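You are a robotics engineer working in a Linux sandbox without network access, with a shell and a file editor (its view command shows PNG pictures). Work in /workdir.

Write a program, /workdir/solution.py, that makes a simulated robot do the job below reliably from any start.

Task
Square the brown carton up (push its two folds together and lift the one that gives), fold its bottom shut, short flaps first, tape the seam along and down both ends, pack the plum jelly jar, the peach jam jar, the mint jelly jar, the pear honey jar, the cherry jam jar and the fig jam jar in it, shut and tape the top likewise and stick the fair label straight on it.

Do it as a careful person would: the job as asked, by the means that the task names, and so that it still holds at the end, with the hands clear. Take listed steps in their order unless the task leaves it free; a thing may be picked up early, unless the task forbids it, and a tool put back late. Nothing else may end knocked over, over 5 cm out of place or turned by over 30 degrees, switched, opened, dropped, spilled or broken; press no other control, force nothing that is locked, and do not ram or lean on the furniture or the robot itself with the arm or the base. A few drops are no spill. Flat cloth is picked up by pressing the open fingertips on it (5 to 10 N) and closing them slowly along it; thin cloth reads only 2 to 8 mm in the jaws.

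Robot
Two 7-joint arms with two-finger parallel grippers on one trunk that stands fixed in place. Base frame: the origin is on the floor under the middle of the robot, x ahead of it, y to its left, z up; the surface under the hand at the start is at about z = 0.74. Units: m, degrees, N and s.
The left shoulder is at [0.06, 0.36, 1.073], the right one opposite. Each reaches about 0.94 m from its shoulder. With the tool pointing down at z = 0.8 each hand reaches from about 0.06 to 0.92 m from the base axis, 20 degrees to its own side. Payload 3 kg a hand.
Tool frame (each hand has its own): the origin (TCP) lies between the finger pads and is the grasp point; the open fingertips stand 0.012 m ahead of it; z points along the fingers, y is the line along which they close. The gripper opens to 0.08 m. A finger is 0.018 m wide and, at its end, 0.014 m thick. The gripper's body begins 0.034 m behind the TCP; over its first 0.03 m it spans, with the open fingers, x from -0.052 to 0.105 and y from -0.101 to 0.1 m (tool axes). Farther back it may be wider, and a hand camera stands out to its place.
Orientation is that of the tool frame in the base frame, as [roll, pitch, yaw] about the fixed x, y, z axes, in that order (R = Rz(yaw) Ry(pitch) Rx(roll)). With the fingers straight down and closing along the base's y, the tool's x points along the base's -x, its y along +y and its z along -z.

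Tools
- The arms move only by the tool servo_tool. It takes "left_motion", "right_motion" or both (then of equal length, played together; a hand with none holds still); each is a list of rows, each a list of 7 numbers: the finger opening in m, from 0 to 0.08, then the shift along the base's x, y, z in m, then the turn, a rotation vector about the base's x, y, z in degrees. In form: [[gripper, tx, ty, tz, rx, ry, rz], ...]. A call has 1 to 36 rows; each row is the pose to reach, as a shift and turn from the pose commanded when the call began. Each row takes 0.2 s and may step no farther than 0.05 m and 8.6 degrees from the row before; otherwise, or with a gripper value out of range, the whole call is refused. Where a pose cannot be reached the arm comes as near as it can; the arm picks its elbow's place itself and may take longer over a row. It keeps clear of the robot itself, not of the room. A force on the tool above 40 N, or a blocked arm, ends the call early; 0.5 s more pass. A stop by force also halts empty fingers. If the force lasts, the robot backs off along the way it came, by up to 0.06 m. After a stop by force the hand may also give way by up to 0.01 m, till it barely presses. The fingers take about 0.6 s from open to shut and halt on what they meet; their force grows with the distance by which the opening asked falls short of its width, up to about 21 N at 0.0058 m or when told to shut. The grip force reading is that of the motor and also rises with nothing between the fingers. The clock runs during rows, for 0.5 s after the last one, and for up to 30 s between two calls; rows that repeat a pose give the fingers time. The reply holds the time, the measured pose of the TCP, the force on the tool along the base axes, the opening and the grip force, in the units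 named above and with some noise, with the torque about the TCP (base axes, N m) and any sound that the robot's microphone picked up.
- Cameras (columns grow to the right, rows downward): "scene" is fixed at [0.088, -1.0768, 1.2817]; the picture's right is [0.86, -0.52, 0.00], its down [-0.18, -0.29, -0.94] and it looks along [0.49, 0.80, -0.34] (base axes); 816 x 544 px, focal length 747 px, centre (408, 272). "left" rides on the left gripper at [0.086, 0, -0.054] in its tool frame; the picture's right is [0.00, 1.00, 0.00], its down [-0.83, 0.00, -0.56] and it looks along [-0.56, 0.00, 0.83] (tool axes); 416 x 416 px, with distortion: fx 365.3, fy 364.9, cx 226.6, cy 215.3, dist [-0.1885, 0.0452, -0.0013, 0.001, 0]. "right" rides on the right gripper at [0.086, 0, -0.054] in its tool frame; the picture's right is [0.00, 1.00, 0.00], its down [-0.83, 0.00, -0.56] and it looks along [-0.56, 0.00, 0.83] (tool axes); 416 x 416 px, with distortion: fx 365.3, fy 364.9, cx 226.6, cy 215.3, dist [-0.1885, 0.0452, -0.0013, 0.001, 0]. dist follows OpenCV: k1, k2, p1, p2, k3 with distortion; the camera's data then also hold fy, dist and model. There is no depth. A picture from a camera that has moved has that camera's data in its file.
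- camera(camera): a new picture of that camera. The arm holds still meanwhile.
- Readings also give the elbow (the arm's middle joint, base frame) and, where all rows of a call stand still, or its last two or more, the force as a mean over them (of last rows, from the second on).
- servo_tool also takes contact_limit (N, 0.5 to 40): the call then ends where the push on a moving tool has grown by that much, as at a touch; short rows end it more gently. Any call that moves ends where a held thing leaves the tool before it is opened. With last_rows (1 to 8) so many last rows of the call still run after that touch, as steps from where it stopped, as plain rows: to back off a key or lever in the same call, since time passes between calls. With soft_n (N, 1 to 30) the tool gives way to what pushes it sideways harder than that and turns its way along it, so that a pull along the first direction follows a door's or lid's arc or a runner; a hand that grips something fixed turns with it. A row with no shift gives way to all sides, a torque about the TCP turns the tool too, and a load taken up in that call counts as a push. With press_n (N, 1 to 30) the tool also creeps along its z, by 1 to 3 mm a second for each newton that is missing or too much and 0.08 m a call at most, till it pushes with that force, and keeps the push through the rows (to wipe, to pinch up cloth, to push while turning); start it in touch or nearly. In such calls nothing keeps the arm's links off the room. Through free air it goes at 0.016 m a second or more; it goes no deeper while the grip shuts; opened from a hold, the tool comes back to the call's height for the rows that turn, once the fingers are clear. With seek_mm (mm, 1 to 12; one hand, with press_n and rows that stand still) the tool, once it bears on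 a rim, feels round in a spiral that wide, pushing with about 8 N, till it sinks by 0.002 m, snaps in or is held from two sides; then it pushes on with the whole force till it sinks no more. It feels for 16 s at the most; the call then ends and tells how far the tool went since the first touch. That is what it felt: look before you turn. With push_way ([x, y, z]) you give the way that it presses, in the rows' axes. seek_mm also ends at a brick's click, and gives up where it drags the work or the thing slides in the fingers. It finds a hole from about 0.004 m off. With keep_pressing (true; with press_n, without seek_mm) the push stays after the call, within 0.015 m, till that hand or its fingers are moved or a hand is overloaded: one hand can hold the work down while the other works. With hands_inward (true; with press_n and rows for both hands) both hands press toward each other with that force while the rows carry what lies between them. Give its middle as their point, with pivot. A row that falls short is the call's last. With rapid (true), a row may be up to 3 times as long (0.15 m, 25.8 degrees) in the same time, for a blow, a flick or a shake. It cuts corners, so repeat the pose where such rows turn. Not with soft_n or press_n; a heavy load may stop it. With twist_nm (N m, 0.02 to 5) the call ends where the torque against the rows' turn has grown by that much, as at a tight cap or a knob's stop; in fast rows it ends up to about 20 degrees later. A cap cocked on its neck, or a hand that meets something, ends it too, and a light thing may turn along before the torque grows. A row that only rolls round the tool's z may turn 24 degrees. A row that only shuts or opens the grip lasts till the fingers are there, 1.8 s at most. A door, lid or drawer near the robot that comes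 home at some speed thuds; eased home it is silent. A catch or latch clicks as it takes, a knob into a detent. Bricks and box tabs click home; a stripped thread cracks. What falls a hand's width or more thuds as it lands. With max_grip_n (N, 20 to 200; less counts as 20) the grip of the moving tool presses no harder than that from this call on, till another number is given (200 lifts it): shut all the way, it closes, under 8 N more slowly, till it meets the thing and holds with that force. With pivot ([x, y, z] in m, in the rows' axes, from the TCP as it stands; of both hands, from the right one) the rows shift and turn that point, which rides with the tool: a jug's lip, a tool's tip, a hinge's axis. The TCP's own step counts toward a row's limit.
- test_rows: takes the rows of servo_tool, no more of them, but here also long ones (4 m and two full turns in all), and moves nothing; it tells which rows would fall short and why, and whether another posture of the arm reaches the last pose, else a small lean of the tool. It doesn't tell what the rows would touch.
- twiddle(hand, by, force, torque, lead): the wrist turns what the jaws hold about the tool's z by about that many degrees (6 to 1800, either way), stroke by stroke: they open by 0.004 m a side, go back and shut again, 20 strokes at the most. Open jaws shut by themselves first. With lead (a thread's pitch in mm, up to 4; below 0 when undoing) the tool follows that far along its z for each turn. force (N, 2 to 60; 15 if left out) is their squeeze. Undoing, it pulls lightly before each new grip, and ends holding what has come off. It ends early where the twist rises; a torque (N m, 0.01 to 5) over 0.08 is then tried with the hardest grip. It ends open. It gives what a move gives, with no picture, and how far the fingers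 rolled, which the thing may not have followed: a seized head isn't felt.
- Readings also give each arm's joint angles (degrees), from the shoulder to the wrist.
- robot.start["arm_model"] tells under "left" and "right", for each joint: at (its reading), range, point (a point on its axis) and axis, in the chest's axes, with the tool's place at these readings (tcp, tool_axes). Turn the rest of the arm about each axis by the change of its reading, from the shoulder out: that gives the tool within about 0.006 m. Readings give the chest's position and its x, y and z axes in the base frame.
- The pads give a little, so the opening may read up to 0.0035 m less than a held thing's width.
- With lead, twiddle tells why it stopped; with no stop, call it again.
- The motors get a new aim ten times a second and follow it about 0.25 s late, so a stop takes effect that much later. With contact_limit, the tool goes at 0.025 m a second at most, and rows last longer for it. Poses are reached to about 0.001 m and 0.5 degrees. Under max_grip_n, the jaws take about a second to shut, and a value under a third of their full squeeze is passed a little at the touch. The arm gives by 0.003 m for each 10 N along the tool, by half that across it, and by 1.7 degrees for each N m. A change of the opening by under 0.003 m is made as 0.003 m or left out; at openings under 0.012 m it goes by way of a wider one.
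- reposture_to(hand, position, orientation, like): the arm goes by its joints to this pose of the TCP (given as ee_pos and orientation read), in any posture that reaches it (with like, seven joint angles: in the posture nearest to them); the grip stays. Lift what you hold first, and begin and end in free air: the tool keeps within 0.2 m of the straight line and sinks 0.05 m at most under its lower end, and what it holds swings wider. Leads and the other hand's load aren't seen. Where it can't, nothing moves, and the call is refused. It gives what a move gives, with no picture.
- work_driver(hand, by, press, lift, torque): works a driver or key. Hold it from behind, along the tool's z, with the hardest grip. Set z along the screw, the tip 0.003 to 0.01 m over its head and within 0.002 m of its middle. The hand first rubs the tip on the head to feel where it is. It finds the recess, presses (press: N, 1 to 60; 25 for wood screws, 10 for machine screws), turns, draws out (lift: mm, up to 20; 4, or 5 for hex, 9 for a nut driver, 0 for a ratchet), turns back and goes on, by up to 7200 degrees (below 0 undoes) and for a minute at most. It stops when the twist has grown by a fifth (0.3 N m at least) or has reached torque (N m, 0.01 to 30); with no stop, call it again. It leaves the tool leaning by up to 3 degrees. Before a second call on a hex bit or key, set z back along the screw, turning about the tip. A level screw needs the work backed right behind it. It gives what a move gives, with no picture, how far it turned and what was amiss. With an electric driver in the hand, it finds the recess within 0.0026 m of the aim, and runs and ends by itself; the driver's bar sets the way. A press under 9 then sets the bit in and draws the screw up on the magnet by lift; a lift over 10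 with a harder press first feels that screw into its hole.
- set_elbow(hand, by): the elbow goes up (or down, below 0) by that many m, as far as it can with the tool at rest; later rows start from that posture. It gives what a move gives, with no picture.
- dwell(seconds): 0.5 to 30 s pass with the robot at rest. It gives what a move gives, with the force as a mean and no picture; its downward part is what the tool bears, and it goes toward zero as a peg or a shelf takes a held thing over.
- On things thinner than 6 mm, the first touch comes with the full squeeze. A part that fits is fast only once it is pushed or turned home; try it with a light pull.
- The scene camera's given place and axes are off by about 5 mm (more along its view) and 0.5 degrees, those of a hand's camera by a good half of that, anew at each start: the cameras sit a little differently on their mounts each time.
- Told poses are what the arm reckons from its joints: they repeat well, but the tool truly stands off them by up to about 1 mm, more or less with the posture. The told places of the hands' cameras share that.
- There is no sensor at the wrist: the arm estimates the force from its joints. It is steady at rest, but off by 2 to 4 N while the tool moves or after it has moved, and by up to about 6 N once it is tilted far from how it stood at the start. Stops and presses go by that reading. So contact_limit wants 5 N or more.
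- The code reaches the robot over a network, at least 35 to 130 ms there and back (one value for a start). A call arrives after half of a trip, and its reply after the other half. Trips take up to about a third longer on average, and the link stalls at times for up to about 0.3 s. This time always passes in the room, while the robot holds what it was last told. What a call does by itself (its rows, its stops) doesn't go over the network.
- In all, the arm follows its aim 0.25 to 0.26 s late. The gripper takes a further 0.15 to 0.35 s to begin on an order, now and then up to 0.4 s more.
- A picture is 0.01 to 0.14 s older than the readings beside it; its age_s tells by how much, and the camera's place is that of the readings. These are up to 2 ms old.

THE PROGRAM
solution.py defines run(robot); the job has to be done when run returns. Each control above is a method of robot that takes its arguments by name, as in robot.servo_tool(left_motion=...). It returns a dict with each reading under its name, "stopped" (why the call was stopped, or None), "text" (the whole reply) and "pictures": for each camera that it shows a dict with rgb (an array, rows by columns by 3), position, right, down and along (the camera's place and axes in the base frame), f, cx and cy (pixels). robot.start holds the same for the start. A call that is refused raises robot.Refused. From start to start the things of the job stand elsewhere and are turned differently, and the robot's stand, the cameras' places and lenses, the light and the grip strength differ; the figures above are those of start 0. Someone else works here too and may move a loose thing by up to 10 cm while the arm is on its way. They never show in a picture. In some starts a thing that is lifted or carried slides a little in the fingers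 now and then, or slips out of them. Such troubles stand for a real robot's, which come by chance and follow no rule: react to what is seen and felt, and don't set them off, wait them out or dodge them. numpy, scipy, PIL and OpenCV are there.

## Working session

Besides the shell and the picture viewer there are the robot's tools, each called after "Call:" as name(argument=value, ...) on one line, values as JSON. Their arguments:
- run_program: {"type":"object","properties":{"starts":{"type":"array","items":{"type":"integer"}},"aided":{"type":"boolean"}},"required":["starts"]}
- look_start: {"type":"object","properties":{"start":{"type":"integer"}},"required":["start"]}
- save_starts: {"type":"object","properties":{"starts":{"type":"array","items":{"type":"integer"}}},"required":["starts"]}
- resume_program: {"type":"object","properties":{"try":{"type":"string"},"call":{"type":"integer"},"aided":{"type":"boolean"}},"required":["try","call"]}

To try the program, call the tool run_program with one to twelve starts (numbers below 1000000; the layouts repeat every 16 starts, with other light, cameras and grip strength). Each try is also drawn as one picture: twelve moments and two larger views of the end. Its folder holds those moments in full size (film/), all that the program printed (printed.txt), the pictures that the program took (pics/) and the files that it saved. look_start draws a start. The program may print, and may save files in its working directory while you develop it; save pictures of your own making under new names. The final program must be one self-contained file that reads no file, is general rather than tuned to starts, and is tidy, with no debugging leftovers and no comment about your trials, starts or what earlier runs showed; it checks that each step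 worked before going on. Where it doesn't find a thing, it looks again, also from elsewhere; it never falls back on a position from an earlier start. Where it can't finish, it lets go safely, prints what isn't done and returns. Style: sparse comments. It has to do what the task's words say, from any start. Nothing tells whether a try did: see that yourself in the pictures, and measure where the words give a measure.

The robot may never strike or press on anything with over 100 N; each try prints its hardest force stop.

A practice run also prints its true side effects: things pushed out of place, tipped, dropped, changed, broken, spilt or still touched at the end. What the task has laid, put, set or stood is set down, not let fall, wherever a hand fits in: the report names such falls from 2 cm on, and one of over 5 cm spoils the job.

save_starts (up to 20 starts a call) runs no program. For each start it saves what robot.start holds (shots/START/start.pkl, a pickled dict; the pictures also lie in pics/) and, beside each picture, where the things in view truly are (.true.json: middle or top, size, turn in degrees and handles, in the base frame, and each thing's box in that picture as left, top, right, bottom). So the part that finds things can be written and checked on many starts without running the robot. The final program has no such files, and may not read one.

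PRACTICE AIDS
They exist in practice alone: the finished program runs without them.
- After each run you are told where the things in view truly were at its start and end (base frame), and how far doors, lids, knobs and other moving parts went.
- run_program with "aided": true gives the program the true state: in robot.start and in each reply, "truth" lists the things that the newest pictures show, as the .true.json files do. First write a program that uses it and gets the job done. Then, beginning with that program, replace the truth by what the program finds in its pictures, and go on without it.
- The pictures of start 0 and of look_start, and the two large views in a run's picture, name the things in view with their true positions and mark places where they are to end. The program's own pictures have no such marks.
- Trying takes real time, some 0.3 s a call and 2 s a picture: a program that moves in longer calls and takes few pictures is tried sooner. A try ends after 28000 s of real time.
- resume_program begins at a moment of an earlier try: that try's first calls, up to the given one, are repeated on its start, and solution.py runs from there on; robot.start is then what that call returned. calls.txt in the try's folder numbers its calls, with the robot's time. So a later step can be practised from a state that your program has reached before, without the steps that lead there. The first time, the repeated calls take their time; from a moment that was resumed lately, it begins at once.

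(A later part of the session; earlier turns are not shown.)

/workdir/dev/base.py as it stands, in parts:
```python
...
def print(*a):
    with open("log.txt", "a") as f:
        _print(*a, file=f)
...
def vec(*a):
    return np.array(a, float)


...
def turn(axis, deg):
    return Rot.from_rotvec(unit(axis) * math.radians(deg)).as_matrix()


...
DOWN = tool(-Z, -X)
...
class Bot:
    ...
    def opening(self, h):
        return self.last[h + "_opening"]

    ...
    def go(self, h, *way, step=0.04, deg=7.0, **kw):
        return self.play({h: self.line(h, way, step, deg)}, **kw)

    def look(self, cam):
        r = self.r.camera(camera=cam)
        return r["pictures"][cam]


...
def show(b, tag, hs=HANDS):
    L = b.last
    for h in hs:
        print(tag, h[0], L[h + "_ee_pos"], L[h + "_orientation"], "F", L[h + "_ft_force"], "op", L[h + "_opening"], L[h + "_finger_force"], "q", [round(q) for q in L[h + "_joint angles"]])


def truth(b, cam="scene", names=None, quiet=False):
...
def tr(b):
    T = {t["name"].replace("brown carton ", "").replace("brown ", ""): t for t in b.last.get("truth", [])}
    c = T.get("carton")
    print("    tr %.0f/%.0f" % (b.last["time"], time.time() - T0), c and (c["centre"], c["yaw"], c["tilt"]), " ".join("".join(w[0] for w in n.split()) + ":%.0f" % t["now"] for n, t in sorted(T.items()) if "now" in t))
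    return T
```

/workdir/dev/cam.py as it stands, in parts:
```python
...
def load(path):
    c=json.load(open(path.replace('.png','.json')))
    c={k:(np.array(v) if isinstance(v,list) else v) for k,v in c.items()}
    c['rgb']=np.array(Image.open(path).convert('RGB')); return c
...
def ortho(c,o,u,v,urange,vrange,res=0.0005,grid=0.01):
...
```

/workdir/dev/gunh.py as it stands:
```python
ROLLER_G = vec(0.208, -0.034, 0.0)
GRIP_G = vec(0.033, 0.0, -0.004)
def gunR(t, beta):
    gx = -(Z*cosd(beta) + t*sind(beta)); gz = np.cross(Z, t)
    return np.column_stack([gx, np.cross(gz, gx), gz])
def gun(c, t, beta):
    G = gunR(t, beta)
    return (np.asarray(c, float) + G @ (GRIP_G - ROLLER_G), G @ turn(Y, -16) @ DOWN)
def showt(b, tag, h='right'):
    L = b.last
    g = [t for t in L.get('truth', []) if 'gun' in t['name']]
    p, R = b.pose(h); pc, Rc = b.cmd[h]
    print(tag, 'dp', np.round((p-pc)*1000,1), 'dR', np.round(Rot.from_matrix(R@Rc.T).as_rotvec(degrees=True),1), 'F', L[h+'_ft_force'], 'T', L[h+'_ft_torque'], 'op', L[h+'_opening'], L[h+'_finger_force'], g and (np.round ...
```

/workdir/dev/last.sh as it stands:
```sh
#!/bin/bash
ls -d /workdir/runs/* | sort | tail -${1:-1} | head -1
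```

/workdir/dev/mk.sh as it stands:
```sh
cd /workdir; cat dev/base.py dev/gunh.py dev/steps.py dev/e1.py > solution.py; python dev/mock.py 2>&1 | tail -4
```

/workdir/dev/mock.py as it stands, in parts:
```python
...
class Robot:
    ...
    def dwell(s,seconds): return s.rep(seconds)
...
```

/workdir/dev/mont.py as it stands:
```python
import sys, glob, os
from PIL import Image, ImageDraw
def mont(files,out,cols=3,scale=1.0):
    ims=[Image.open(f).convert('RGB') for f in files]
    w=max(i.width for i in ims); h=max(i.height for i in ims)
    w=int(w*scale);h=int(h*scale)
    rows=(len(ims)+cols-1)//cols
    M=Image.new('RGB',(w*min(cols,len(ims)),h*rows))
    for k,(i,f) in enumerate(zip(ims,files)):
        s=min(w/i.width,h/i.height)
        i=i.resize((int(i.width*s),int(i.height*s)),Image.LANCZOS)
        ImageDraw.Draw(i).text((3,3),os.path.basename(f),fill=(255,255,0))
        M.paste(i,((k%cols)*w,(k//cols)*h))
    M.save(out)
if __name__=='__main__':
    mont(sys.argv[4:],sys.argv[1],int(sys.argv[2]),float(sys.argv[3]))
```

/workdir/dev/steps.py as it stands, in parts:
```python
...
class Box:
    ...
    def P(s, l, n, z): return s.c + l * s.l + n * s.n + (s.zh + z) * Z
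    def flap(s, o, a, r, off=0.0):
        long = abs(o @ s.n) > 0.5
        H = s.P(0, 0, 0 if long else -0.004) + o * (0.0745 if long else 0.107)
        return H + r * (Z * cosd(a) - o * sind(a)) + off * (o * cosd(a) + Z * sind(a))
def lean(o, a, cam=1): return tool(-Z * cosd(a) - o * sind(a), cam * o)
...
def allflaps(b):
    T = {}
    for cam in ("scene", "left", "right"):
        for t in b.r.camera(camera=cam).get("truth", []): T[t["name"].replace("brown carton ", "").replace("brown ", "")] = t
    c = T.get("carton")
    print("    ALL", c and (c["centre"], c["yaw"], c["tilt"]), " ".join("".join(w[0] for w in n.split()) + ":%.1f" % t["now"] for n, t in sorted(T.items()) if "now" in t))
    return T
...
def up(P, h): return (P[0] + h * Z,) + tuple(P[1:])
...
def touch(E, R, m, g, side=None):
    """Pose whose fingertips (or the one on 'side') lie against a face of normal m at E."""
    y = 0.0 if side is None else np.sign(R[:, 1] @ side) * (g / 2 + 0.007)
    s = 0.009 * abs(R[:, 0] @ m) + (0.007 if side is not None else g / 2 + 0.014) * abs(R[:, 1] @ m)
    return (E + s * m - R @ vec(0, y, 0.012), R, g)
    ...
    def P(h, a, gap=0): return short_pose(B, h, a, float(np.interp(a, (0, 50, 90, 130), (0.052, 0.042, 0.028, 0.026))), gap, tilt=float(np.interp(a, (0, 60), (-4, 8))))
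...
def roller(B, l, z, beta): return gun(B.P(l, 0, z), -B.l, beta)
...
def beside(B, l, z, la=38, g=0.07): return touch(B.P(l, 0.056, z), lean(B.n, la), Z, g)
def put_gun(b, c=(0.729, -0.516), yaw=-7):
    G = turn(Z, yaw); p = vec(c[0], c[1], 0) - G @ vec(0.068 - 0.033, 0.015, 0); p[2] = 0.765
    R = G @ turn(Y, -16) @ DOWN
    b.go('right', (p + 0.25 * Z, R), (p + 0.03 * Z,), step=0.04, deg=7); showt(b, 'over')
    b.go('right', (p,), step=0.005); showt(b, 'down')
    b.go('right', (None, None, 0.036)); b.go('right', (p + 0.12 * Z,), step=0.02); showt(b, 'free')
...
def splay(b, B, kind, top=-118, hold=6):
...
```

```bash
cd /workdir
ls runs/039_start0 runs/040_start0; cut -c1-230 runs/039_start0/log.txt | sed 's/ q \[.*//; s/ [flr]tf:[0-9.-]*//g; s/ btf:[0-9]*//; s/ [blr]w:[0-9.]*//g' | head -70; echo; cut -c1-230 runs/040_start0/log.txt | sed 's/ q \[.*//; s/ [flr]tf:[0-9.-]*//g; s/ btf:[0-9]*//; s/ [blr]w:[0-9.]*//g' | head -50
```

```text
runs/039_start0:
calls.txt
film
film.png
log.txt
pics
printed.txt
solution.py

runs/040_start0:
calls.txt
film
film.png
log.txt
pics
printed.txt
solution.py
near dp [-0.2  0.1  1.5] dR [ 0.1 -0.2  0. ] F [0.8, -3.3, -4.2] T [0.15, -0.11, 0.05] op 0.0221 20.7 (array([-0.0359,  0.0175,  0.0049]), -17.0, 90)
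   TEXT heard: rip
in dp [ 1.9 -1.2  2.4] dR [-0.2 -1.6 -0.4] F [6.4, -4.8, -2.6] T [-0.03, -0.7, 0.03] op 0.0225 20.9 (array([-0.0354,  0.0179,  0.0053]), -17.0, 90)
   TEXT heard: rip, rip
up dp [ 1.2 -0.6  1. ] dR [-0.2 -1.3 -0. ] F [4.6, -3.8, -6.1] T [0.18, -0.66, -0.08] op 0.0227 20.7 (array([-0.0359,  0.0187,  0.0047]), -17.0, 90)
    tr 282/22 ([0.64, -0.15, 0.86], -16.0, 90) bbf:88 fbf:88 lbf:93 rbf:92
over dp [-0.3  0.1  1.1] dR [ 0.1 -0.4  0.2] F [-0.1, -1.5, -3.2] T [-0.01, 0.04, 0.0] op 0.0221 20.9 (array([-0.037 ,  0.0171,  0.0049]), -20.0, 90)
   TEXT heard: rip
press dp [-0.2  0.1  5.9] dR [ 0.1 -0.5  0.1] F [1.4, -3.6, 7.0] T [-0.01, 0.15, 0.13] op 0.0221 21.2 (array([-0.0369,  0.017 ,  0.0048]), -19.0, 90)
    tr 287/36 ([0.641, -0.15, 0.859], -16.0, 90) bbf:90 fbf:90 lbf:93 rbf:92
   TEXT heard: rip
top dp [ 0.5 -0.3  6.1] dR [ 0.3 -0.5 -0. ] F [3.3, -3.9, 6.5] T [0.16, 0.08, 0.12] op 0.0221 21.1 (array([-0.0369,  0.0175,  0.0053]), -24.0, 90)
    tr 288/41 ([0.641, -0.15, 0.859], -16.0, 90) bbf:90 fbf:90 lbf:93 rbf:92
hold l [0.6791, -0.0174, 0.9213] [179.9, 38.2, 73.6] F [-3.3, 3.5, 11.9] op 0.0697 0.2
   TEXT heard: rip, rip, rip, rip, rip
top dp [-0.3 -0.   4.6] dR [ 0.  -1.2 -0.1] F [2.6, -2.7, 3.4] T [0.03, -0.2, 0.38] op 0.0221 21.2 (array([-0.0373,  0.0172,  0.005 ]), -17.0, 90)
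corner dp [-1.2  0.3  2.6] dR [-0.1 -1.3  0. ] F [-0.6, -1.9, 3.5] T [-0.28, -0.37, 0.2] op 0.0221 20.8 (array([-0.0368,  0.0168,  0.0049]), -17.0, 90)
q r [0.3946, 0.0033, 0.9827] [93.3, -12.3, 147.5] F [-0.6, -1.9, 3.5] op 0.0221 20.8
in dp [-3.3  1.8  3. ] dR [-0.1 -1.5  0.3] F [-11.0, 0.0, 6.4] T [-0.32, -0.62, 0.07] op 0.0225 20.8 (array([-0.0355,  0.0188,  0.0047]), -17.0, 90)
down dp [-0.4  0.4  2.9] dR [-0.3 -2.2  0.1] F [-0.7, -3.6, 5.0] T [-0.36, -1.04, 0.22] op 0.0277 21.0 (array([-0.0284,  0.0261,  0.0024]), -20.0, 87)
q r [0.4021, 0.0015, 0.9382] [93.0, -11.4, 147.6] F [-0.7, -3.6, 5.0] op 0.0277 21.0
    tr 313/115 ([0.65, -0.15, 0.859], -13.0, 90) bbf:90 fbf:90 lbf:93 rbf:92
tilt60 dp [ 0.1 -0.2  2.8] dR [-0.6 -1.7  0.2] F [-0.6, -2.0, 2.1] T [0.05, -1.01, 0.12] op 0.0292 20.8 (array([-0.0282,  0.0276,  0.0016]), -21.0, 85)
tilt50 dp [0.3 0.1 3.8] dR [-0.6 -2.3  0.1] F [-0.7, -1.7, 3.8] T [-0.22, -1.41, 0.02] op 0.0298 20.9 (array([-0.0271,  0.0289,  0.0017]), -22.0, 84)
tilt44 dp [-0.5  0.5  5. ] dR [-1.  -3.2  0.3] F [-1.9, -1.9, 8.0] T [-0.39, -1.59, -0.03] op 0.0302 21.0 (array([-0.0275,  0.0296,  0.0019]), -21.0, 84)
tilt38 dp [ 0.1 -0.   6.7] dR [-0.9 -3.5  0. ] F [-2.5, -1.5, 10.8] T [-0.54, -1.78, -0.14] op 0.0311 21.4 (array([-0.0279,  0.0302,  0.0024]), -21.0, 84)
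off dp [ 0.8 -1.1  5.2] dR [-1.  -3.3 -0.1] F [3.0, -4.0, 8.6] T [-0.49, -1.65, 0.12] op 0.0317 21.0 (array([-0.0275,  0.0306,  0.002 ]), -20.0, 84)
   TEXT heard: snap
away dp [-0.5  0.5  1.1] dR [0.1 0.1 0. ] F [-0.1, -1.6, -3.3] T [0.13, 0.04, 0.0] op 0.0221 21.1 (array([-0.0437,  0.0174,  0.0057]), -20.0, 89)
over dp [-0.   0.3  1. ] dR [-0.1  0.2  0.3] F [-0.6, -0.4, -3.9] T [0.07, 0.18, -0.01] op 0.0221 21.1 (array([-0.0426,  0.0174,  0.0068]), -7.0, 0)
down dp [-0.3  0.2  0.9] dR [0.  0.1 0.3] F [-0.4, -0.5, -4.5] T [0.03, 0.17, -0.14] op 0.0221 20.6 (array([-0.0429,  0.0176,  0.0069]), -7.0, 0)
free dp [-0.5  0.7  0.3] dR [0.1 0.2 0.3] F [-0.2, 0.0, -1.5] T [0.21, -0.17, -0.07] op 0.0359 0.1 (array([-0.0101,  0.0169,  0.1238]), -7.0, 0)
far r [0.8094, -0.1393, 0.9816] [-179.9, -0.2, -19.7] F [-0.9, -1.1, -1.0] op 0.08 0.1

clear dp [-0.5  0.2 -3.7] dR [ 0.1  1.5 -0. ] F [1.2, -2.3, -2.1] T [-0.09, 0.18, 0.16] op 0.0221 20.7 (array([-0.0368,  0.0168,  0.0058]), -17.0, 90)
q r [0.3838, 0.0066, 0.9686] [94.7, -14.7, 147.1] F [1.2, -2.3, -2.1] op 0.0221 20.7
   TEXT heard: rip
in dp [-2.1  1.6 -3.4] dR [0.2 1.4 0.2] F [-6.9, -2.1, -3.8] T [0.1, 0.31, -0.04] op 0.0223 21.3 (array([-0.037 ,  0.0165,  0.0057]), -17.0, 90)
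   TEXT heard: rip
down dp [-2.5  1.2 -3.8] dR [0.3 1.4 0.3] F [-5.3, -0.6, -1.5] T [0.09, 0.42, 0.16] op 0.0229 20.8 (array([-0.0374,  0.015 ,  0.0048]), -17.0, 90)
q r [0.3962, 0.0034, 0.9315] [94.5, -14.8, 147.5] F [-5.3, -0.6, -1.5] op 0.0229 20.8
    tr 310/103 ([0.642, -0.15, 0.859], -16.0, 90) bbf:90 fbf:90 lbf:93 rbf:92
tilt60 dp [ 0.3  0.2 -3.2] dR [ 0.   0.6 -0.1] F [0.2, -2.3, -4.2] T [0.04, 0.08, 0.13] op 0.0229 21.1 (array([-0.0374,  0.0154,  0.005 ]), -17.0, 90)
tilt50 dp [ 0.1  0.1 -3.5] dR [-0.2  0.8  0. ] F [-1.3, -1.7, -5.1] T [0.22, -0.07, -0.2] op 0.0229 21.6 (array([-0.0379,  0.0154,  0.0051]), -17.0, 90)
tilt44 dp [-0.   0.3 -3.7] dR [0.1 0.6 0.1] F [-0.4, -1.8, -4.3] T [0.33, 0.06, 0.02] op 0.0227 21.3 (array([-0.0376,  0.0154,  0.0055]), -17.0, 90)
tilt38 dp [-0.4  0.4 -3.3] dR [0.1 0.5 0.1] F [0.5, -2.5, -3.7] T [0.16, -0.01, 0.06] op 0.0227 21.3 (array([-0.0375,  0.0152,  0.0053]), -17.0, 90)
off dp [-0.2  0.8 -2.9] dR [0.1 0.9 0. ] F [1.6, -2.7, -3.5] T [0.21, 0.06, 0.2] op 0.0227 21.0 (array([-0.038 ,  0.0157,  0.0056]), -17.0, 90)
   TEXT heard: snap
away dp [-0.7  0.4 -3.5] dR [0.1 0.7 0.2] F [0.7, -1.7, -4.3] T [0.23, -0.09, 0.18] op 0.0221 20.9 (array([-0.0374,  0.017 ,  0.0062]), -17.0, 90)
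over dp [-0.4  0.2 -2.8] dR [-0.4 -0.2 -1. ] F [0.0, -0.9, -5.4] T [0.11, 0.25, -0.07] op 0.0221 20.8 (array([-0.0369,  0.0167,  0.0057]), -9.0, 1)
down dp [-0.2  0.4 -0.5] dR [-0.  -0.2 -1. ] F [0.4, -1.8, 2.0] T [0.29, 0.15, 0.0] op 0.0221 20.7 (array([-0.0367,  0.0165,  0.006 ]), -8.0, 1)
free dp [-0.4  0.3 -4. ] dR [-0.  -0.3 -1.1] F [0.1, -0.5, -1.2] T [0.15, -0.08, -0.1] op 0.0359 0.0 (array([-0.0041,  0.0167,  0.1179]), -8.0, 0)
    ALL ([0.642, -0.149, 0.859], -16.0, 90) bbf:90.4 fbf:90.4 lbf:93.3 rbf:92.3
```

```bash
cd /workdir && sed -n '/^def run(robot)/,$p' runs/038_start0/solution.py | head -30; sed -n '/^def run(robot)/,$p' runs/039_start0/solution.py; sed -n '/^def run(robot)/,$p' runs/040_start0/solution.py; sed -n '/^def run(robot)/,$p' runs/019_start0/solution.py; sed -n '/^def run(robot)/,$p' runs/017_start0/solution.py;
```

```text
def run(robot):
    b = Bot(robot); b.grip['right']=0
    B = Box((0.662,-0.0785), -16.2, 0.905); TOP=0.0018; END=0.1088; r=0.012
    b.cmd['left']=astride(B,-0.065,TOP-0.003)[:2]
    be=14
    b.go('right',roller(B,END+r+0.005,-0.042,be),step=0.01,deg=3); showt(b,'near')
    b.go('right',roller(B,END+r-0.014,-0.042,be),step=0.005); showt(b,'in')
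    b.go('right',roller(B,END+r-0.017,-0.006,be+2),step=0.005); showt(b,'up'); tr(b)
    b.go('right',roller(B,END+r-0.002,-0.004,be),roller(B,END+r-0.002,TOP+r+0.006,be),roller(B,END-0.001,TOP+r+0.006,5),step=0.005,deg=4); showt(b,'over')
    b.go('right',roller(B,END-0.001,TOP+r-0.003,5),step=0.003); showt(b,'press'); tr(b)
    b.go('right',roller(B,0.05,TOP+r-0.003,0),step=0.008); showt(b,'top'); tr(b)
    b.go('left',up(astride(B,-0.065,TOP),0.03),up(beside(B,0.0,TOP),0.03),beside(B,0.0,TOP+0.004)); b.go('left',beside(B,0.0,TOP-0.007),step=0.004); show(b,'hold',['left'])
    b.go('right',*[roller(B,l,TOP+r-0.003,be) for l,be in ((0.0,0),(-0.05,5),(-0.09,15),(-0.105,20))],step=0.008,deg=3); showt(b,'top')
    b.go('right',*[roller(B,-END-(r-0.004)*sind(a),TOP-0.002+(r-0.002)*cosd(a),be) for a,be in ((20,30),(45,50),(70,68),(90,76))],step=0.005,deg=4); showt(b,'corner'); show(b,'q',['right'])
    b.go('right',roller(B,-END-r+0.008,-0.006,76),step=0.004); showt(b,'in')
    b.go('right',roller(B,-END-r+0.011,-0.045,76),step=0.004); showt(b,'down'); show(b,'q',['right']); tr(b)
    for be in (60,50,44,38):
        b.go('right',roller(B,-END-r+0.004,-0.045,be),deg=3); showt(b,'tilt%d'%be)
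        if 'snap' in b.last['text']: break
    b.go('right',roller(B,-END-r-0.03,-0.045,be),step=0.01); showt(b,'off')
    b.go('right',roller(B,-END-r-0.03,0.05,30),(vec(0.5,-0.40,1.1),),step=0.03); showt(b,'away')
    b.go('left',up(beside(B,0.0,TOP),0.05),up(beside(B,0.0,TOP),0.15))
    watch(b,'left',B.P(-0.26,0.1,0.1),B.P(-END,0,-0.02)); b.look('left')
    b.go('left',(vec(0.55,0.25,1.1),DOWN))
    put_gun(b)
    b.go('right',(vec(0.7,-0.35,1.05),turn(Z,60)@DOWN,0.08),(vec(0.76,-0.2,1.02),turn(Z,120)@DOWN),(vec(0.81,-0.14,0.98),turn(Z,160)@DOWN)); show(b,'far',['right']); b.look('right')
def run(robot):
    b = Bot(robot); b.grip['right']=0
    B = Box((0.662,-0.0785), -16.2, 0.905); TOP=0.0018; END=0.1088; r=0.012
    b.cmd['left']=astride(B,-0.065,TOP-0.003)[:2]
    be=14
    b.go('right',roller(B,END+r+0.005,-0.042,be),step=0.01,deg=3); showt(b,'near')
    b.go('right',roller(B,END+r-0.014,-0.042,be),step=0.005); showt(b,'in')
    b.go('right',roller(B,END+r-0.017,-0.006,be+2),step=0.005); showt(b,'up'); tr(b)
    b.go('right',roller(B,END+r-0.002,-0.004,be),roller(B,END+r-0.002,TOP+r+0.006,be),roller(B,0.098,TOP+r+0.006,5),step=0.005,deg=4); showt(b,'over')
    b.go('right',roller(B,0.098,TOP+r-0.003,5),step=0.003); showt(b,'press'); tr(b)
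    b.go('right',roller(B,0.05,TOP+r-0.003,0),step=0.008); showt(b,'top'); tr(b)
    if b.opening('right')>0.024: return
    b.go('left',up(astride(B,-0.065,TOP),0.03),up(beside(B,0.0,TOP),0.03),beside(B,0.0,TOP+0.004)); b.go('left',beside(B,0.0,TOP-0.007),step=0.004); show(b,'hold',['left'])
    b.go('right',*[roller(B,l,TOP+r-0.003,be) for l,be in ((0.0,0),(-0.05,5),(-0.09,15),(-0.105,20))],step=0.008,deg=3); showt(b,'top')
    b.go('right',*[roller(B,-END-(r-0.004)*sind(a),TOP-0.002+(r-0.002)*cosd(a),be) for a,be in ((20,30),(45,50),(70,68),(90,76))],step=0.005,deg=4); showt(b,'corner'); show(b,'q',['right'])
    b.go('right',roller(B,-END-r+0.008,-0.006,76),step=0.004); showt(b,'in')
    b.go('right',roller(B,-END-r+0.011,-0.045,76),step=0.004); showt(b,'down'); show(b,'q',['right']); tr(b)
    for be in (60,50,44,38):
        b.go('right',roller(B,-END-r+0.004,-0.045,be),deg=3); showt(b,'tilt%d'%be)
        if 'snap' in b.last['text']: break
    b.go('right',roller(B,-END-r-0.03,-0.045,be),step=0.01); showt(b,'off')
    b.go('right',roller(B,-END-r-0.03,0.05,30),(vec(0.5,-0.40,1.1),),step=0.03); showt(b,'away')
    b.go('left',up(beside(B,0.0,TOP),0.05),up(beside(B,0.0,TOP),0.15))
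    b.go('left',(vec(0.49,0.0,1.0),DOWN)); b.look('left')
    b.go('left',(vec(0.55,0.25,1.1),DOWN))
    put_gun(b)
    b.go('right',(vec(0.7,-0.35,1.05),turn(Z,60)@DOWN,0.08),(vec(0.76,-0.2,1.02),turn(Z,120)@DOWN),(vec(0.81,-0.14,0.98),turn(Z,160)@DOWN)); show(b,'far',['right']); b.look('right')
def run(robot):
    b = Bot(robot); b.grip['right']=0
    B = Box((0.662,-0.0785), -16.2, 0.905); TOP=0.0018; END=0.1088; r=0.012
    b.cmd['left']=beside(B,0.0,TOP-0.007)[:2]
    b.go('right',roller(B,-0.106,TOP+r+0.005,22),roller(B,-END-r-0.008,TOP+r+0.002,45),roller(B,-END-r-0.008,-0.008,76),step=0.008,deg=5); showt(b,'clear'); show(b,'q',['right'])
    b.go('right',roller(B,-END-r+0.004,-0.008,76),step=0.004); showt(b,'in')
    b.go('right',roller(B,-END-r+0.007,-0.045,76),step=0.004); showt(b,'down'); show(b,'q',['right']); tr(b)
    for be in (60,50,44,38):
        b.go('right',roller(B,-END-r+0.001,-0.045,be),deg=3); showt(b,'tilt%d'%be)
        if 'snap' in b.last['text']: break
    b.go('right',roller(B,-END-r-0.03,-0.045,be),step=0.01); showt(b,'off')
    b.go('right',roller(B,-END-r-0.03,0.05,30),(vec(0.5,-0.40,1.1),),step=0.03); showt(b,'away')
    b.go('left',up(beside(B,0.0,TOP),0.05),up(beside(B,0.0,TOP),0.15))
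    b.go('left',(vec(0.49,0.0,1.0),DOWN)); b.look('left')
    b.go('left',(vec(0.55,0.25,1.1),DOWN))
    put_gun(b)
    b.go('right',(vec(0.6,-0.35,1.05),DOWN,0.08)); allflaps(b)
    b.last=robot.dwell(seconds=0.5)
def run(robot):
    b = Bot(robot)
    p,R=b.pose('left'); q,S=b.pose('right')
    both(b,[(p+vec(-0.03,0,0.01),),(p+vec(-0.08,0.1,0.1),),(vec(0.50,0.22,0.95),turn(Y,-30)@DOWN)],[(q+vec(0,-0.03,0.06),),(vec(0.60,-0.40,1.05),DOWN)]); show(b,'back')
    N0=Z; B0=turn(Z,2)@-X
    H0=vec(0.703,0.002,0.890)+0.0455*B0
    P0=pinch(H0,B0,N0,8,g=0.06)
    repost(b,'left',P0[0]-0.08*P0[1][:,2],P0[1],[67,31,-25,121,-125,51,74]); show(b,'rep')
    b.go('left',P0); show(b,'at',['left'])
    b.go('left',(None,None,0.0)); show(b,'grip',['left']); trs(b)
    b.go('left',(P0[0]+0.10*Z,),step=0.02); show(b,'lift',['left']); trs(b)
    N1=turn(Z,-15)@Y
    c=vec(0.69,-0.04,0.905)
    P1=pinch(c+0.074*N1,Z,N1,12)
    b.go('left',(P1[0]+0.04*Z,P1[1]),step=0.02,deg=5); show(b,'turned',['left']); trs(b)
    b.go('left',P1,step=0.008); show(b,'down',['left']); trs(b)
    b.go('left',pinch(c+0.074*N1,Z,N1,0),deg=3); show(b,'straight',['left']); trs(b)
    b.go('left',(None,None,0.05)); trs(b)
    b.go('left',(b.cmd['left'][0]+0.08*Z,)); trs(b)
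    watch(b,'right',vec(0.50,-0.33,1.12),c-0.04*Z); trs(b,'right')
    b.last=robot.dwell(seconds=1)
def run(robot):
    b = Bot(robot)
    c=[0.701, -0.013]; RR=lean_out(-1,12)
    b.last=robot.dwell(seconds=8); tr(b); a0=69
    for a1,hold in ((120,15),(140,0.5),(140,5)):
        b.go('right', *[at(wall_tip(c, k), RR) for k in np.arange(a0,a1+1,10)],at(wall_tip(c, a1), RR)); show(b,'top'); tr(b)
        b.last=robot.dwell(seconds=hold)
        b.go('right', *[at(wall_tip(c, k), RR) for k in np.arange(a1,64,-10)]); T=trs(b)
    b.last=robot.dwell(seconds=10); trs(b)
```

```bash
cd /workdir && python - <<'E'
import sys; sys.path.insert(0,'dev')
from cam import *
import glob
T=json.load(open('runs/014_start0/truth.json')); T=list(T.values()) if isinstance(T,dict) else T
g=[t for t in T if 'gun' in t['name']][0]; print(g)
fs=sorted(glob.glob('runs/014_start0/pics/*right.png')); print(fs)
c=load(fs[-1]); a=np.radians(g['yaw']); u=np.array([np.cos(a),np.sin(a),0]); v=np.array([-u[1],u[0],0])
o=np.array(g['centre'])-0.068*u-0.015*v; o[2]=0.792
im=ortho(c,o,u,v,(-0.1,0.24),(-0.07,0.1),res=0.0003,grid=0.01)
Image.fromarray(im).save('v/g.png')
E
```

```text
{'name': 'red tape gun', 'centre': [0.729, -0.516, 0.769], 'size': [0.307, 0.125, 0.058], 'yaw': -7.0, 'tilt': 0, 'foot_top_z': [0.74, 0.798], 'handles': [[0.634, -0.522, 0.769]]}
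['runs/014_start0/pics/000_right.png', 'runs/014_start0/pics/003_right.png', 'runs/014_start0/pics/006_right.png']
```

View /workdir/v/g.png

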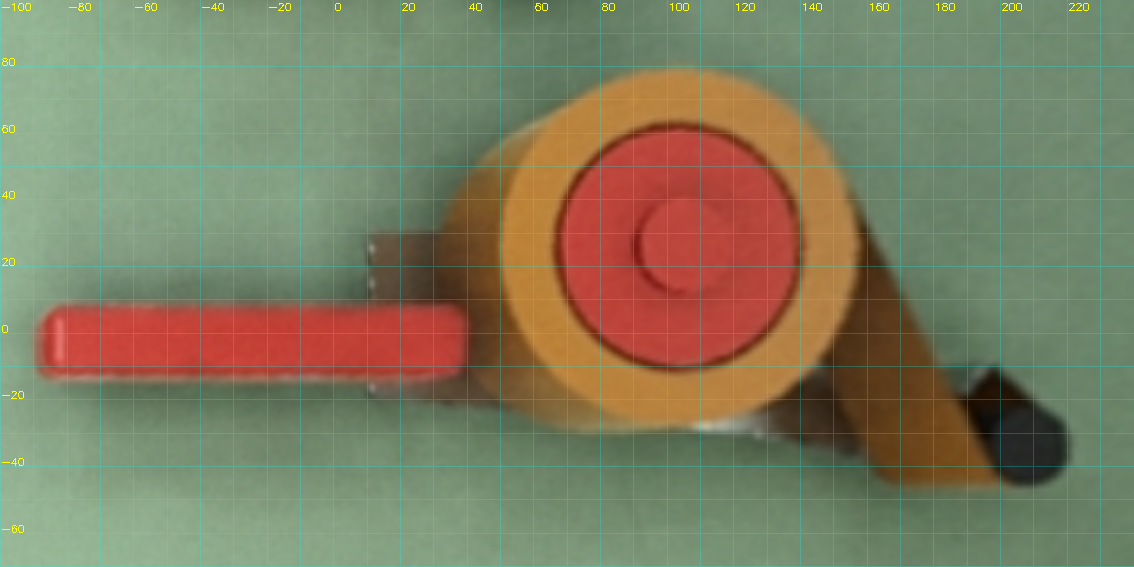

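```bash
cd /workdir && ls runs/040_start0/pics runs/040_start0/film; python dev/mont.py v/m.png 2 1.6 $(ls runs/040_start0/pics/*left.png | head -1) $(ls runs/039_start0/pics/*right.png | tail -1)
```

```text
runs/040_start0/film:
00_275s.png
01_275s.png
02_292s.png
03_292s.png
04_310s.png
05_310s.png
06_327s.png
07_327s.png
08_342s.png
09_342s.png
10_344s.png
11_344s.png

runs/040_start0/pics:
232_left.json
232_left.png
239_scene.json
239_scene.png
240_left.json
240_left.png
241_right.json
241_right.png
```

View /workdir/v/m.png

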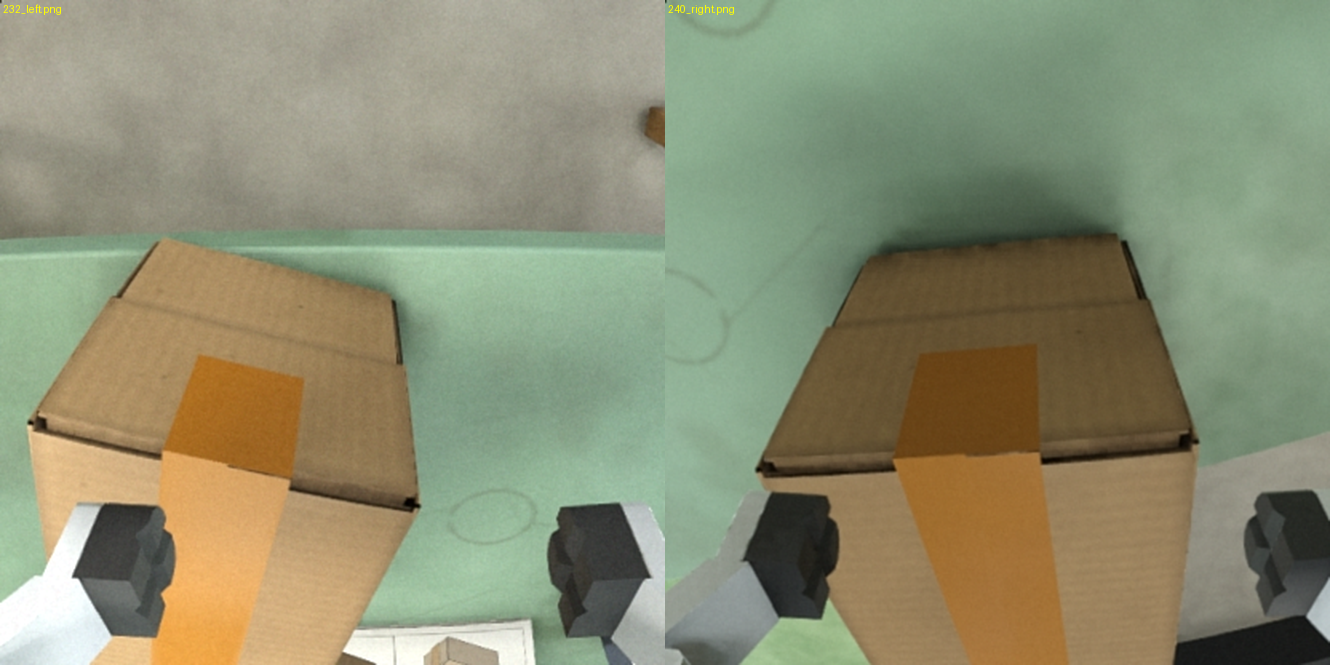

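```bash
cd /workdir && cat >> dev/steps.py <<'E'
TOP=0.0018; END=0.1088; RR=0.012
def clamp_pose(B, a, press=0.0, l=-0.072, la=12, r=0.056):
    e = B.flap(B.n, a, r, 0.00175) - B.P(0, 0, 0)
    return touch(B.P(l, 0, e[2] - press), lean(-B.l, la), Z, float(np.clip(2 * (e @ B.n), 0.03, 0.08)))
def clamp(b, B):
    b.go('left', up(clamp_pose(B, 36), 0.07), up(clamp_pose(B, 36), 0.008), step=0.04, deg=8); show(b, 'above', ['left'])
    for a in (48, 60, 75, 90):
        b.go('left', clamp_pose(B, a), step=0.005); show(b, 'a%d' % a, ['left']); tr(b)
    b.go('left', clamp_pose(B, 90, 0.006), step=0.004); show(b, 'pressed', ['left']); tr(b)
def take_gun(b, g):
    G = turn(Z, g['yaw']); o = vec(*g['centre']) - G @ vec(0.068, 0.015, 0)
    p = o + G @ vec(0.033, 0, 0); p[2] = 0.764; R = G @ turn(Y, -15.5) @ DOWN
    b.go('right', (p + 0.12 * Z, R, 0.04), (p + 0.03 * Z,), step=0.05, deg=8.5); showt(b, 'above'); b.go('right', (p,), step=0.01); showt(b, 'at')
    b.go('right', (None, None, 0.0)); showt(b, 'grip')
    b.go('right', (p + 0.25 * Z,), step=0.03); showt(b, 'lifted')
def tape(b, B):
    r = RR; be = 14
    b.go('right', roller(B, END + 0.03, 0.09, be), step=0.04, deg=7); showt(b, 'ready'); show(b, 'q', ['right'])
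    b.go('right', roller(B, END + r + 0.008, 0.0, be), roller(B, END + r + 0.005, -0.044, be), step=0.02); showt(b, 'near')
    for pen in (0.002, 0.005, 0.008, 0.011, 0.014):
        b.go('right', roller(B, END + r - pen, -0.044, be), step=0.005); showt(b, 'in%.0f' % (pen * 1000))
        if 'rip' in b.last['text']: break
    b.go('right', roller(B, END + r - pen - 0.003, -0.006, be + 2), step=0.005); showt(b, 'up'); tr(b)
    b.go('right', roller(B, END + r - 0.002, -0.004, be), roller(B, END + r - 0.002, TOP + r + 0.006, be), roller(B, 0.096, TOP + r + 0.006, 5), step=0.005, deg=4); showt(b, 'over')
    b.go('right', roller(B, 0.096, TOP + r - 0.003, 5), step=0.003); showt(b, 'press'); tr(b)
    b.go('right', roller(B, 0.05, TOP + r - 0.003, 0), step=0.008); showt(b, 'top'); tr(b)
    if b.opening('right') > 0.024: return
    p = b.cmd['left'][0]
    b.go('left', (p + 0.03 * Z,), up(beside(B, 0.0, TOP), 0.03), beside(B, 0.0, TOP + 0.004)); b.go('left', beside(B, 0.0, TOP - 0.007), step=0.004); show(b, 'hold', ['left'])
    b.go('right', *[roller(B, l, TOP + r - 0.003, be) for l, be in ((0.0, 0), (-0.05, 5), (-0.09, 15), (-0.105, 20))], step=0.008, deg=3); showt(b, 'top')
    b.go('right', roller(B, -0.106, TOP + r + 0.005, 22), roller(B, -END - r - 0.008, TOP + r + 0.002, 45), roller(B, -END - r - 0.008, -0.008, 76), step=0.008, deg=5); showt(b, 'clear'); show(b, 'q', ['right'])
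    for pen in (-0.002, 0.001, 0.004, 0.007):
        b.go('right', roller(B, -END - r + pen, -0.008, 76), step=0.004); showt(b, 'in%.0f' % (pen * 1000))
        if 'rip' in b.last['text']: break
    b.go('right', roller(B, -END - r + pen + 0.003, -0.047, 76), step=0.004); showt(b, 'down'); tr(b)
    b.go('right', roller(B, -END - r, -0.047, 60), roller(B, -END - r, -0.055, 40), deg=4); showt(b, 'tilt')
    for pen in (0.002, 0.004, 0.006, 0.008, 0.010):
        if 'snap' in b.last['text']: break
        b.go('right', roller(B, -END - r + pen, -0.055, 40)); showt(b, 'cut%.0f' % (pen * 1000))
    b.go('right', roller(B, -END - r - 0.03, -0.055, 40), step=0.01); showt(b, 'off')
    b.go('right', roller(B, -END - r - 0.03, 0.05, 30), step=0.03); showt(b, 'up')
    b.go('right', (vec(0.5, -0.40, 1.1),), step=0.03); showt(b, 'away')
    b.go('left', up(beside(B, 0.0, TOP), 0.05), up(beside(B, 0.0, TOP), 0.15))
E
cat > dev/e1.py <<'E'
def run(robot):
    b = Bot(robot)
    B=Box((0.686,-0.0895), -10.0, 0.833)
    b.go('right',(vec(0.65,-0.4,1.0),DOWN),step=0.05)
    clamp(b,B)
    take_gun(b,dict(centre=(0.731,-0.515,0.769),yaw=-7.7))
    tape(b,B)
    b.go('left',(vec(0.50,-0.02,0.94),turn(Z,-10)@DOWN)); b.look('left')
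    b.go('left',(vec(0.55,0.25,1.1),DOWN))
    put_gun(b)
    b.go('right',(vec(0.66,-0.1,1.05),turn(Z,-10)@DOWN,0.08)); allflaps(b)
    robot.dwell(seconds=0.5)
E
sh dev/mk.sh
```

```text
mock ok: calls 49 time 92
```

Call:
resume_program(try="050_start0", call=345, aided=true)

```text
start 0: the program ran to its end; ended at 692 s after 45 calls; force stops 0; side effects: none; picture: runs/051_start0/film.png
truly, at the start (base frame, m): brown carton middle [0.719, 0.002, 0.742], turned -93.0 degrees; plum jelly jar middle [0.672, 0.185, 0.772], turned -42.0 degrees; brown carton inside top [0.679, 0.004, 0.816], turned -93.0 degrees; peach jam jar middle [0.768, 0.168, 0.772], turned -33.0 degrees; mint jelly jar middle [0.875, 0.124, 0.772], turned -79.0 degrees; pear honey jar middle [0.666, -0.368, 0.772], turned -82.0 degrees; cherry jam jar middle [0.765, -0.307, 0.772], turned -82.0 degrees; fig jam jar middle [0.758, -0.384, 0.772], turned -98.0 degrees; fair label middle [0.89, 0.277, 0.815], turned -66.0 degrees; brown carton right bottom flap middle [0.632, -0.171, 0.744], turned to -0.0 degrees (shut 90.0, open 0.0); brown carton back bottom flap middle [0.63, -0.139, 0.751], turned to 0.0 degrees (shut 90.0, open 0.0); brown carton left bottom flap middle [0.642, 0.039, 0.748], turned to 0.0 degrees (shut 90.0, open 0.0); brown carton right wall middle [0.711, -0.175, 0.744], turned to 2.0 degrees (shut 90.0, open 0.0); brown carton left wall middle [0.72, 0.035, 0.748], turned to 2.0 degrees (shut 90.0, open 0.0); brown carton back wall middle [0.712, -0.142, 0.751], turned to 178.0 degrees (shut 90.0, open 0.0); label feeder middle [0.92, 0.29, 0.777], turned -66.0 degrees
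truly, at the end (base frame, m): brown carton middle [0.673, -0.163, 0.787], turned 170.0 degrees; fair label middle [0.89, 0.277, 0.815], turned -66.0 degrees; brown carton front top flap middle [0.68, -0.127, 0.833], turned to 90.2 degrees (shut 90.0, open 0.0); brown carton back top flap middle [0.692, -0.053, 0.833], turned to 90.3 degrees (shut 90.0, open 0.0); brown carton right top flap middle [0.617, -0.077, 0.829], turned to 89.9 degrees (shut 90.0, open 0.0); brown carton left top flap middle [0.754, -0.102, 0.829], turned to 89.9 degrees (shut 90.0, open 0.0); brown carton right wall middle [0.581, -0.071, 0.787], turned to 89.3 degrees (shut 90.0, open 0.0); brown carton back wall middle [0.698, -0.016, 0.787], turned to 90.7 degrees (shut 90.0, open 0.0); brown carton left wall middle [0.791, -0.109, 0.787], turned to 89.3 degrees (shut 90.0, open 0.0); brown carton front bottom flap middle [0.68, -0.127, 0.742], turned to 90.0 degrees (shut 90.0, open 0.0)
truly, parts that move: brown carton right bottom flap turns from 90 (shut) to 0 (open) degrees: -0 at the start, -0 to 90 on the way, 89.7 at the end; brown carton back bottom flap turns from 90 (shut) to 0 (open) degrees: 0 at the start, 0 to 90.3 on the way, 90 at the end; brown carton left bottom flap turns from 90 (shut) to 0 (open) degrees: 0 at the start, 0 to 90 on the way, 89.7 at the end; brown carton right wall turns from 90 (shut) to 0 (open) degrees: 2 at the start, 2 to 89.3 on the way, 89.3 at the end; brown carton left wall turns from 90 (shut) to 0 (open) degrees: 2 at the start, 2 to 89.3 on the way, 89.3 at the end; brown carton back wall turns from 90 (shut) to 0 (open) degrees: 178 at the start, 90.7 to 178 on the way, 90.7 at the end; brown carton left top flap turns from 90 (shut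) to 0 (open) degrees: -61.2 at the start, -74.6 to 97.4 on the way, 89.9 at the end; brown carton front top flap turns from 90 (shut) to 0 (open) degrees: -67.2 at the start, -67.2 to 90.3 on the way, 90.2 at the end
```

```bash
cd /workdir && D=$(sh dev/last.sh); cut -c1-220 $D/log.txt | sed 's/ [bflr]bf:[0-9.]*//g; s/ [blr]w:[0-9.]*//g'; tail -3 $D/calls.txt
```

```text
above l [0.612, -0.0769, 0.9019] [179.7, 12.0, 169.9] F [-0.1, 1.1, 1.2] op 0.0798 0.1 q [33, 34, 7, 99, -16, 38, 40]
a48 l [0.6121, -0.0767, 0.8872] [179.7, 12.0, 169.9] F [-0.6, 0.5, 3.4] op 0.068 0.2 q [33, 35, 7, 99, -17, 36, 41]
    tr 606/107 ([0.673, -0.163, 0.787], 170.0, 90) btf:47 ftf:47 ltf:87 rtf:87
a60 l [0.612, -0.0769, 0.8777] [179.8, 12.1, 169.9] F [-0.5, -0.6, 4.3] op 0.0546 0.3 q [33, 36, 7, 99, -17, 35, 41]
    tr 608/110 ([0.673, -0.163, 0.787], 170.0, 90) btf:59 ftf:58 ltf:88 rtf:88
a75 l [0.6128, -0.0769, 0.8659] [179.9, 12.2, 169.9] F [-0.3, 1.7, 7.4] op 0.0412 0.0 q [33, 37, 6, 99, -17, 34, 41]
    tr 609/113 ([0.673, -0.163, 0.787], 170.0, 90) btf:72 ftf:72 ltf:89 rtf:89
a90 l [0.6127, -0.0767, 0.8521] [179.9, 12.0, 170.0] F [-0.5, 2.3, 9.5] op 0.0365 0.0 q [33, 39, 6, 99, -17, 33, 42]
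    tr 610/115 ([0.673, -0.163, 0.787], 170.0, 90) btf:86 ftf:86 rtf:90
pressed l [0.6126, -0.0767, 0.8487] [-180.0, 12.1, 170.0] F [0.2, 3.2, 12.0] op 0.0361 0.0 q [34, 39, 6, 99, -18, 33, 42]
    tr 611/118 ([0.673, -0.163, 0.787], 170.0, 90) btf:90 ftf:90 rtf:90
above dp [-0.4 -0.4  0.3] dR [ 0.1 -0.   0.1] F [1.0, -0.3, -0.2] T [0.15, 0.08, -0.03] op 0.0399 0.0 (array([-0.0273,  0.0154,  0.0339]), -8.0, 0)
at dp [-0.6 -0.3  0.5] dR [ 0.1 -0.   0.1] F [1.4, 0.1, 0.1] T [0.05, -0.05, 0.06] op 0.0399 0.1 (array([-0.0355,  0.0153,  0.0052]), -8.0, 0)
grip dp [-1.  -0.1  0.4] dR [-0.  -0.   0.1] F [0.5, -0.7, -0.5] T [0.1, -0.09, -0.05] op 0.0221 20.9 (array([-0.0357,  0.0172,  0.0051]), -8.0, 0)
lifted dp [-0.9 -0.   0.1] dR [0.1 0.6 0.1] F [0.5, -0.5, -4.7] T [0.09, 0.16, -0.02] op 0.0221 21.6 (array([-0.0355,  0.0171,  0.0054]), -8.0, 1)
ready dp [-0.3 -0.1 -0.1] dR [ 0.2  0.1 -0.1] F [-0.1, -3.4, -3.6] T [0.1, -0.01, -0.1] op 0.0221 21.0 (array([-0.0362,  0.0173,  0.0045]), -11.0, 90)
q r [0.8139, -0.1081, 1.1009] [137.8, -69.1, 120.1] F [-0.1, -3.4, -3.6] op 0.0221 21.0 q [-5, 37, 19, 80, 75, 57, 55]
near dp [-0.1  0.3 -0.3] dR [ 0.3  0.  -0.1] F [1.1, -3.0, -3.0] T [0.06, 0.07, 0.18] op 0.0221 21.1 (array([-0.0359,  0.0169,  0.0047]), -11.0, 90)
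in2 dp [-0.1 -0.6 -0.6] dR [-0.1 -0.1 -0. ] F [2.7, -3.4, -2.9] T [0.05, -0.07, 0.05] op 0.0221 20.8 (array([-0.0359,  0.0177,  0.0048]), -12.0, 89)
in5 dp [ 0.9 -0.6  0.6] dR [-0.3 -0.7  0.1] F [5.3, -3.8, -4.1] T [0.18, -0.38, 0.25] op 0.0221 20.9 (array([-0.0361,  0.0172,  0.0052]), -13.0, 89)
   TEXT heard: rip
in8 dp [ 0.8 -0.5  0.5] dR [-0.3 -0.9  0. ] F [5.8, -2.7, -3.1] T [0.04, -0.47, 0.27] op 0.0223 20.4 (array([-0.0354,  0.0174,  0.0044]), -12.0, 89)
   TEXT heard: rip
up dp [ 0.3 -1.1  0.1] dR [-0.4 -0.9  0.2] F [4.9, -2.9, -5.9] T [0.38, -0.85, 0.22] op 0.0225 20.9 (array([-0.0356,  0.018 ,  0.0047]), -12.0, 89)
    tr 630/165 ([0.673, -0.163, 0.787], 170.0, 90) btf:90 ftf:90 rtf:90
over dp [-0.6  0.1  0.2] dR [-0.2  0.   0.2] F [0.0, -2.3, -2.8] T [0.16, 0.02, -0.03] op 0.0221 21.2 (array([-0.0369,  0.017 ,  0.0052]), -18.0, 89)
   TEXT heard: rip
press dp [-0.2 -0.3  5.5] dR [-0.1  0.1  0.2] F [0.8, -2.2, 7.4] T [0.21, 0.14, -0.06] op 0.0221 21.3 (array([-0.0364,  0.0178,  0.0045]), -17.0, 89)
    tr 634/176 ([0.673, -0.163, 0.787], 170.0, 90) btf:90 ftf:90 rtf:90
   TEXT heard: rip
top dp [ 0.1 -0.6  5.6] dR [ 0.3 -0.1 -0.1] F [3.7, -1.6, 8.9] T [0.36, 0.17, 0.1] op 0.0221 21.3 (array([-0.0365,  0.0176,  0.0048]), -80.0, 90)
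    tr 635/180 ([0.673, -0.163, 0.787], 170.0, 90) btf:90 ftf:90 rtf:90
hold l [0.6964, -0.0271, 0.8497] [179.9, 37.8, 79.9] F [-2.6, 3.7, 13.8] op 0.071 1.6 q [-16, 68, 56, 86, -19, 40, -73]
   TEXT heard: rip, rip, rip, rip
top dp [ 0.2 -0.3  4.1] dR [-0.  -1.2 -0.3] F [3.8, -3.3, 6.6] T [-0.02, -0.39, 0.2] op 0.0221 20.8 (array([-0.0358,  0.0176,  0.0049]), -11.0, 90)
clear dp [-0.4 -0.2 -0.2] dR [ 0.1 -0.  -0.4] F [0.5, -1.9, -1.6] T [-0.1, 0.18, 0.08] op 0.0221 20.7 (array([-0.0364,  0.0172,  0.0045]), -11.0, 90)
q r [0.4003, -0.0353, 0.9001] [93.8, -13.5, 153.2] F [0.5, -1.9, -1.6] op 0.0221 20.7 q [0, 13, 29, 159, 143, 75, -76]
in-2 dp [-0.8  0.3 -0.3] dR [ 0.1  0.2 -0.3] F [-0.5, -1.9, -3.1] T [0.05, 0.22, 0.1] op 0.0221 21.4 (array([-0.0365,  0.0175,  0.0052]), -11.0, 90)
   TEXT heard: rip
in1 dp [-2.8  0.5 -0.2] dR [ 0.1  0.6 -0.1] F [-4.5, -1.9, -2.5] T [0.01, 0.45, 0.04] op 0.0221 20.8 (array([-0.0366,  0.0167,  0.0054]), -11.0, 90)
   TEXT heard: rip, snap, rip
down dp [-2.6  0.3 -0.3] dR [ 0.2  0.7 -0.3] F [-3.4, -1.9, -2.2] T [-0.02, 0.43, 0.15] op 0.0227 21.0 (array([-0.0368,  0.0159,  0.0053]), -11.0, 90)
    tr 658/243 ([0.673, -0.163, 0.787], 170.0, 90) btf:90 ftf:90 ltf:90 rtf:90
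tilt dp [-0.6 -0.5 -0.4] dR [-0.2 -0.1 -0.1] F [0.7, -2.0, -4.9] T [0.11, 0.1, -0.03] op 0.0225 21.0 (array([-0.0365,  0.0159,  0.0045]), -11.0, 89)
   TEXT heard: snap
cut2 dp [-1.2 -0.2  0.2] dR [-0.1  0.2 -0. ] F [-2.1, -2.7, -3.3] T [0.26, 0.3, -0.12] op 0.0225 20.8 (array([-0.0372,  0.0161,  0.0048]), -11.0, 89)
off dp [-0.5  0.2 -0.1] dR [-0.2 -0.1 -0.2] F [2.4, -1.7, -4.1] T [0.21, 0.06, 0.23] op 0.0225 21.3 (array([-0.0369,  0.016 ,  0.0049]), -11.0, 89)
up dp [-0.7 -0.6  0.4] dR [ 0.   0.  -0.1] F [0.2, -2.5, -4.4] T [0.26, 0.06, -0.04] op 0.0221 21.1 (array([-0.0366,  0.0172,  0.0049]), -11.0, 90)
away dp [0.4 0.5 0.3] dR [-0.  -0.  -0.1] F [0.9, -2.3, -3.7] T [0.15, -0.04, 0.05] op 0.0221 21.5 (array([-0.0366,  0.0169,  0.0055]), -11.0, 90)
over dp [-0.3  0.2 -0.2] dR [-0.2 -0.1  0. ] F [0.7, 0.3, -5.2] T [0.16, 0.26, -0.18] op 0.0221 20.5 (array([-0.0362,  0.0169,  0.005 ]), -7.0, 1)
down dp [-0.   0.5  0.1] dR [-0.2 -0.1  0. ] F [-0.2, -0.5, -2.4] T [0.16, 0.2, -0.04] op 0.0221 21.2 (array([-0.0358,  0.0165,  0.0052]), -7.0, 1)
free dp [-0.6  0.2 -0.6] dR [-0.2 -0.1  0. ] F [0.0, 0.4, -0.6] T [0.13, -0.07, -0.11] op 0.0359 0.1 (array([-0.004 ,  0.0174,  0.1212]), -7.0, 0)
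    ALL ([0.673, -0.163, 0.787], 170.0, 90) btf:90.3 ftf:90.2 ltf:89.9 rtf:89.9
388 690.6 s camera
389 690.7 s camera
390 691.8 s dwell
```

```bash
cd /workdir && ls runs/051_start0/pics;  python dev/mont.py v/m.png 2 1.6 $(ls runs/051_start0/pics/*left.png | head -1) $(ls runs/051_start0/pics/*right.png | tail -1)
```

```text
457_left.json
457_left.png
465_scene.json
465_scene.png
466_left.json
466_left.png
467_right.json
467_right.png
```

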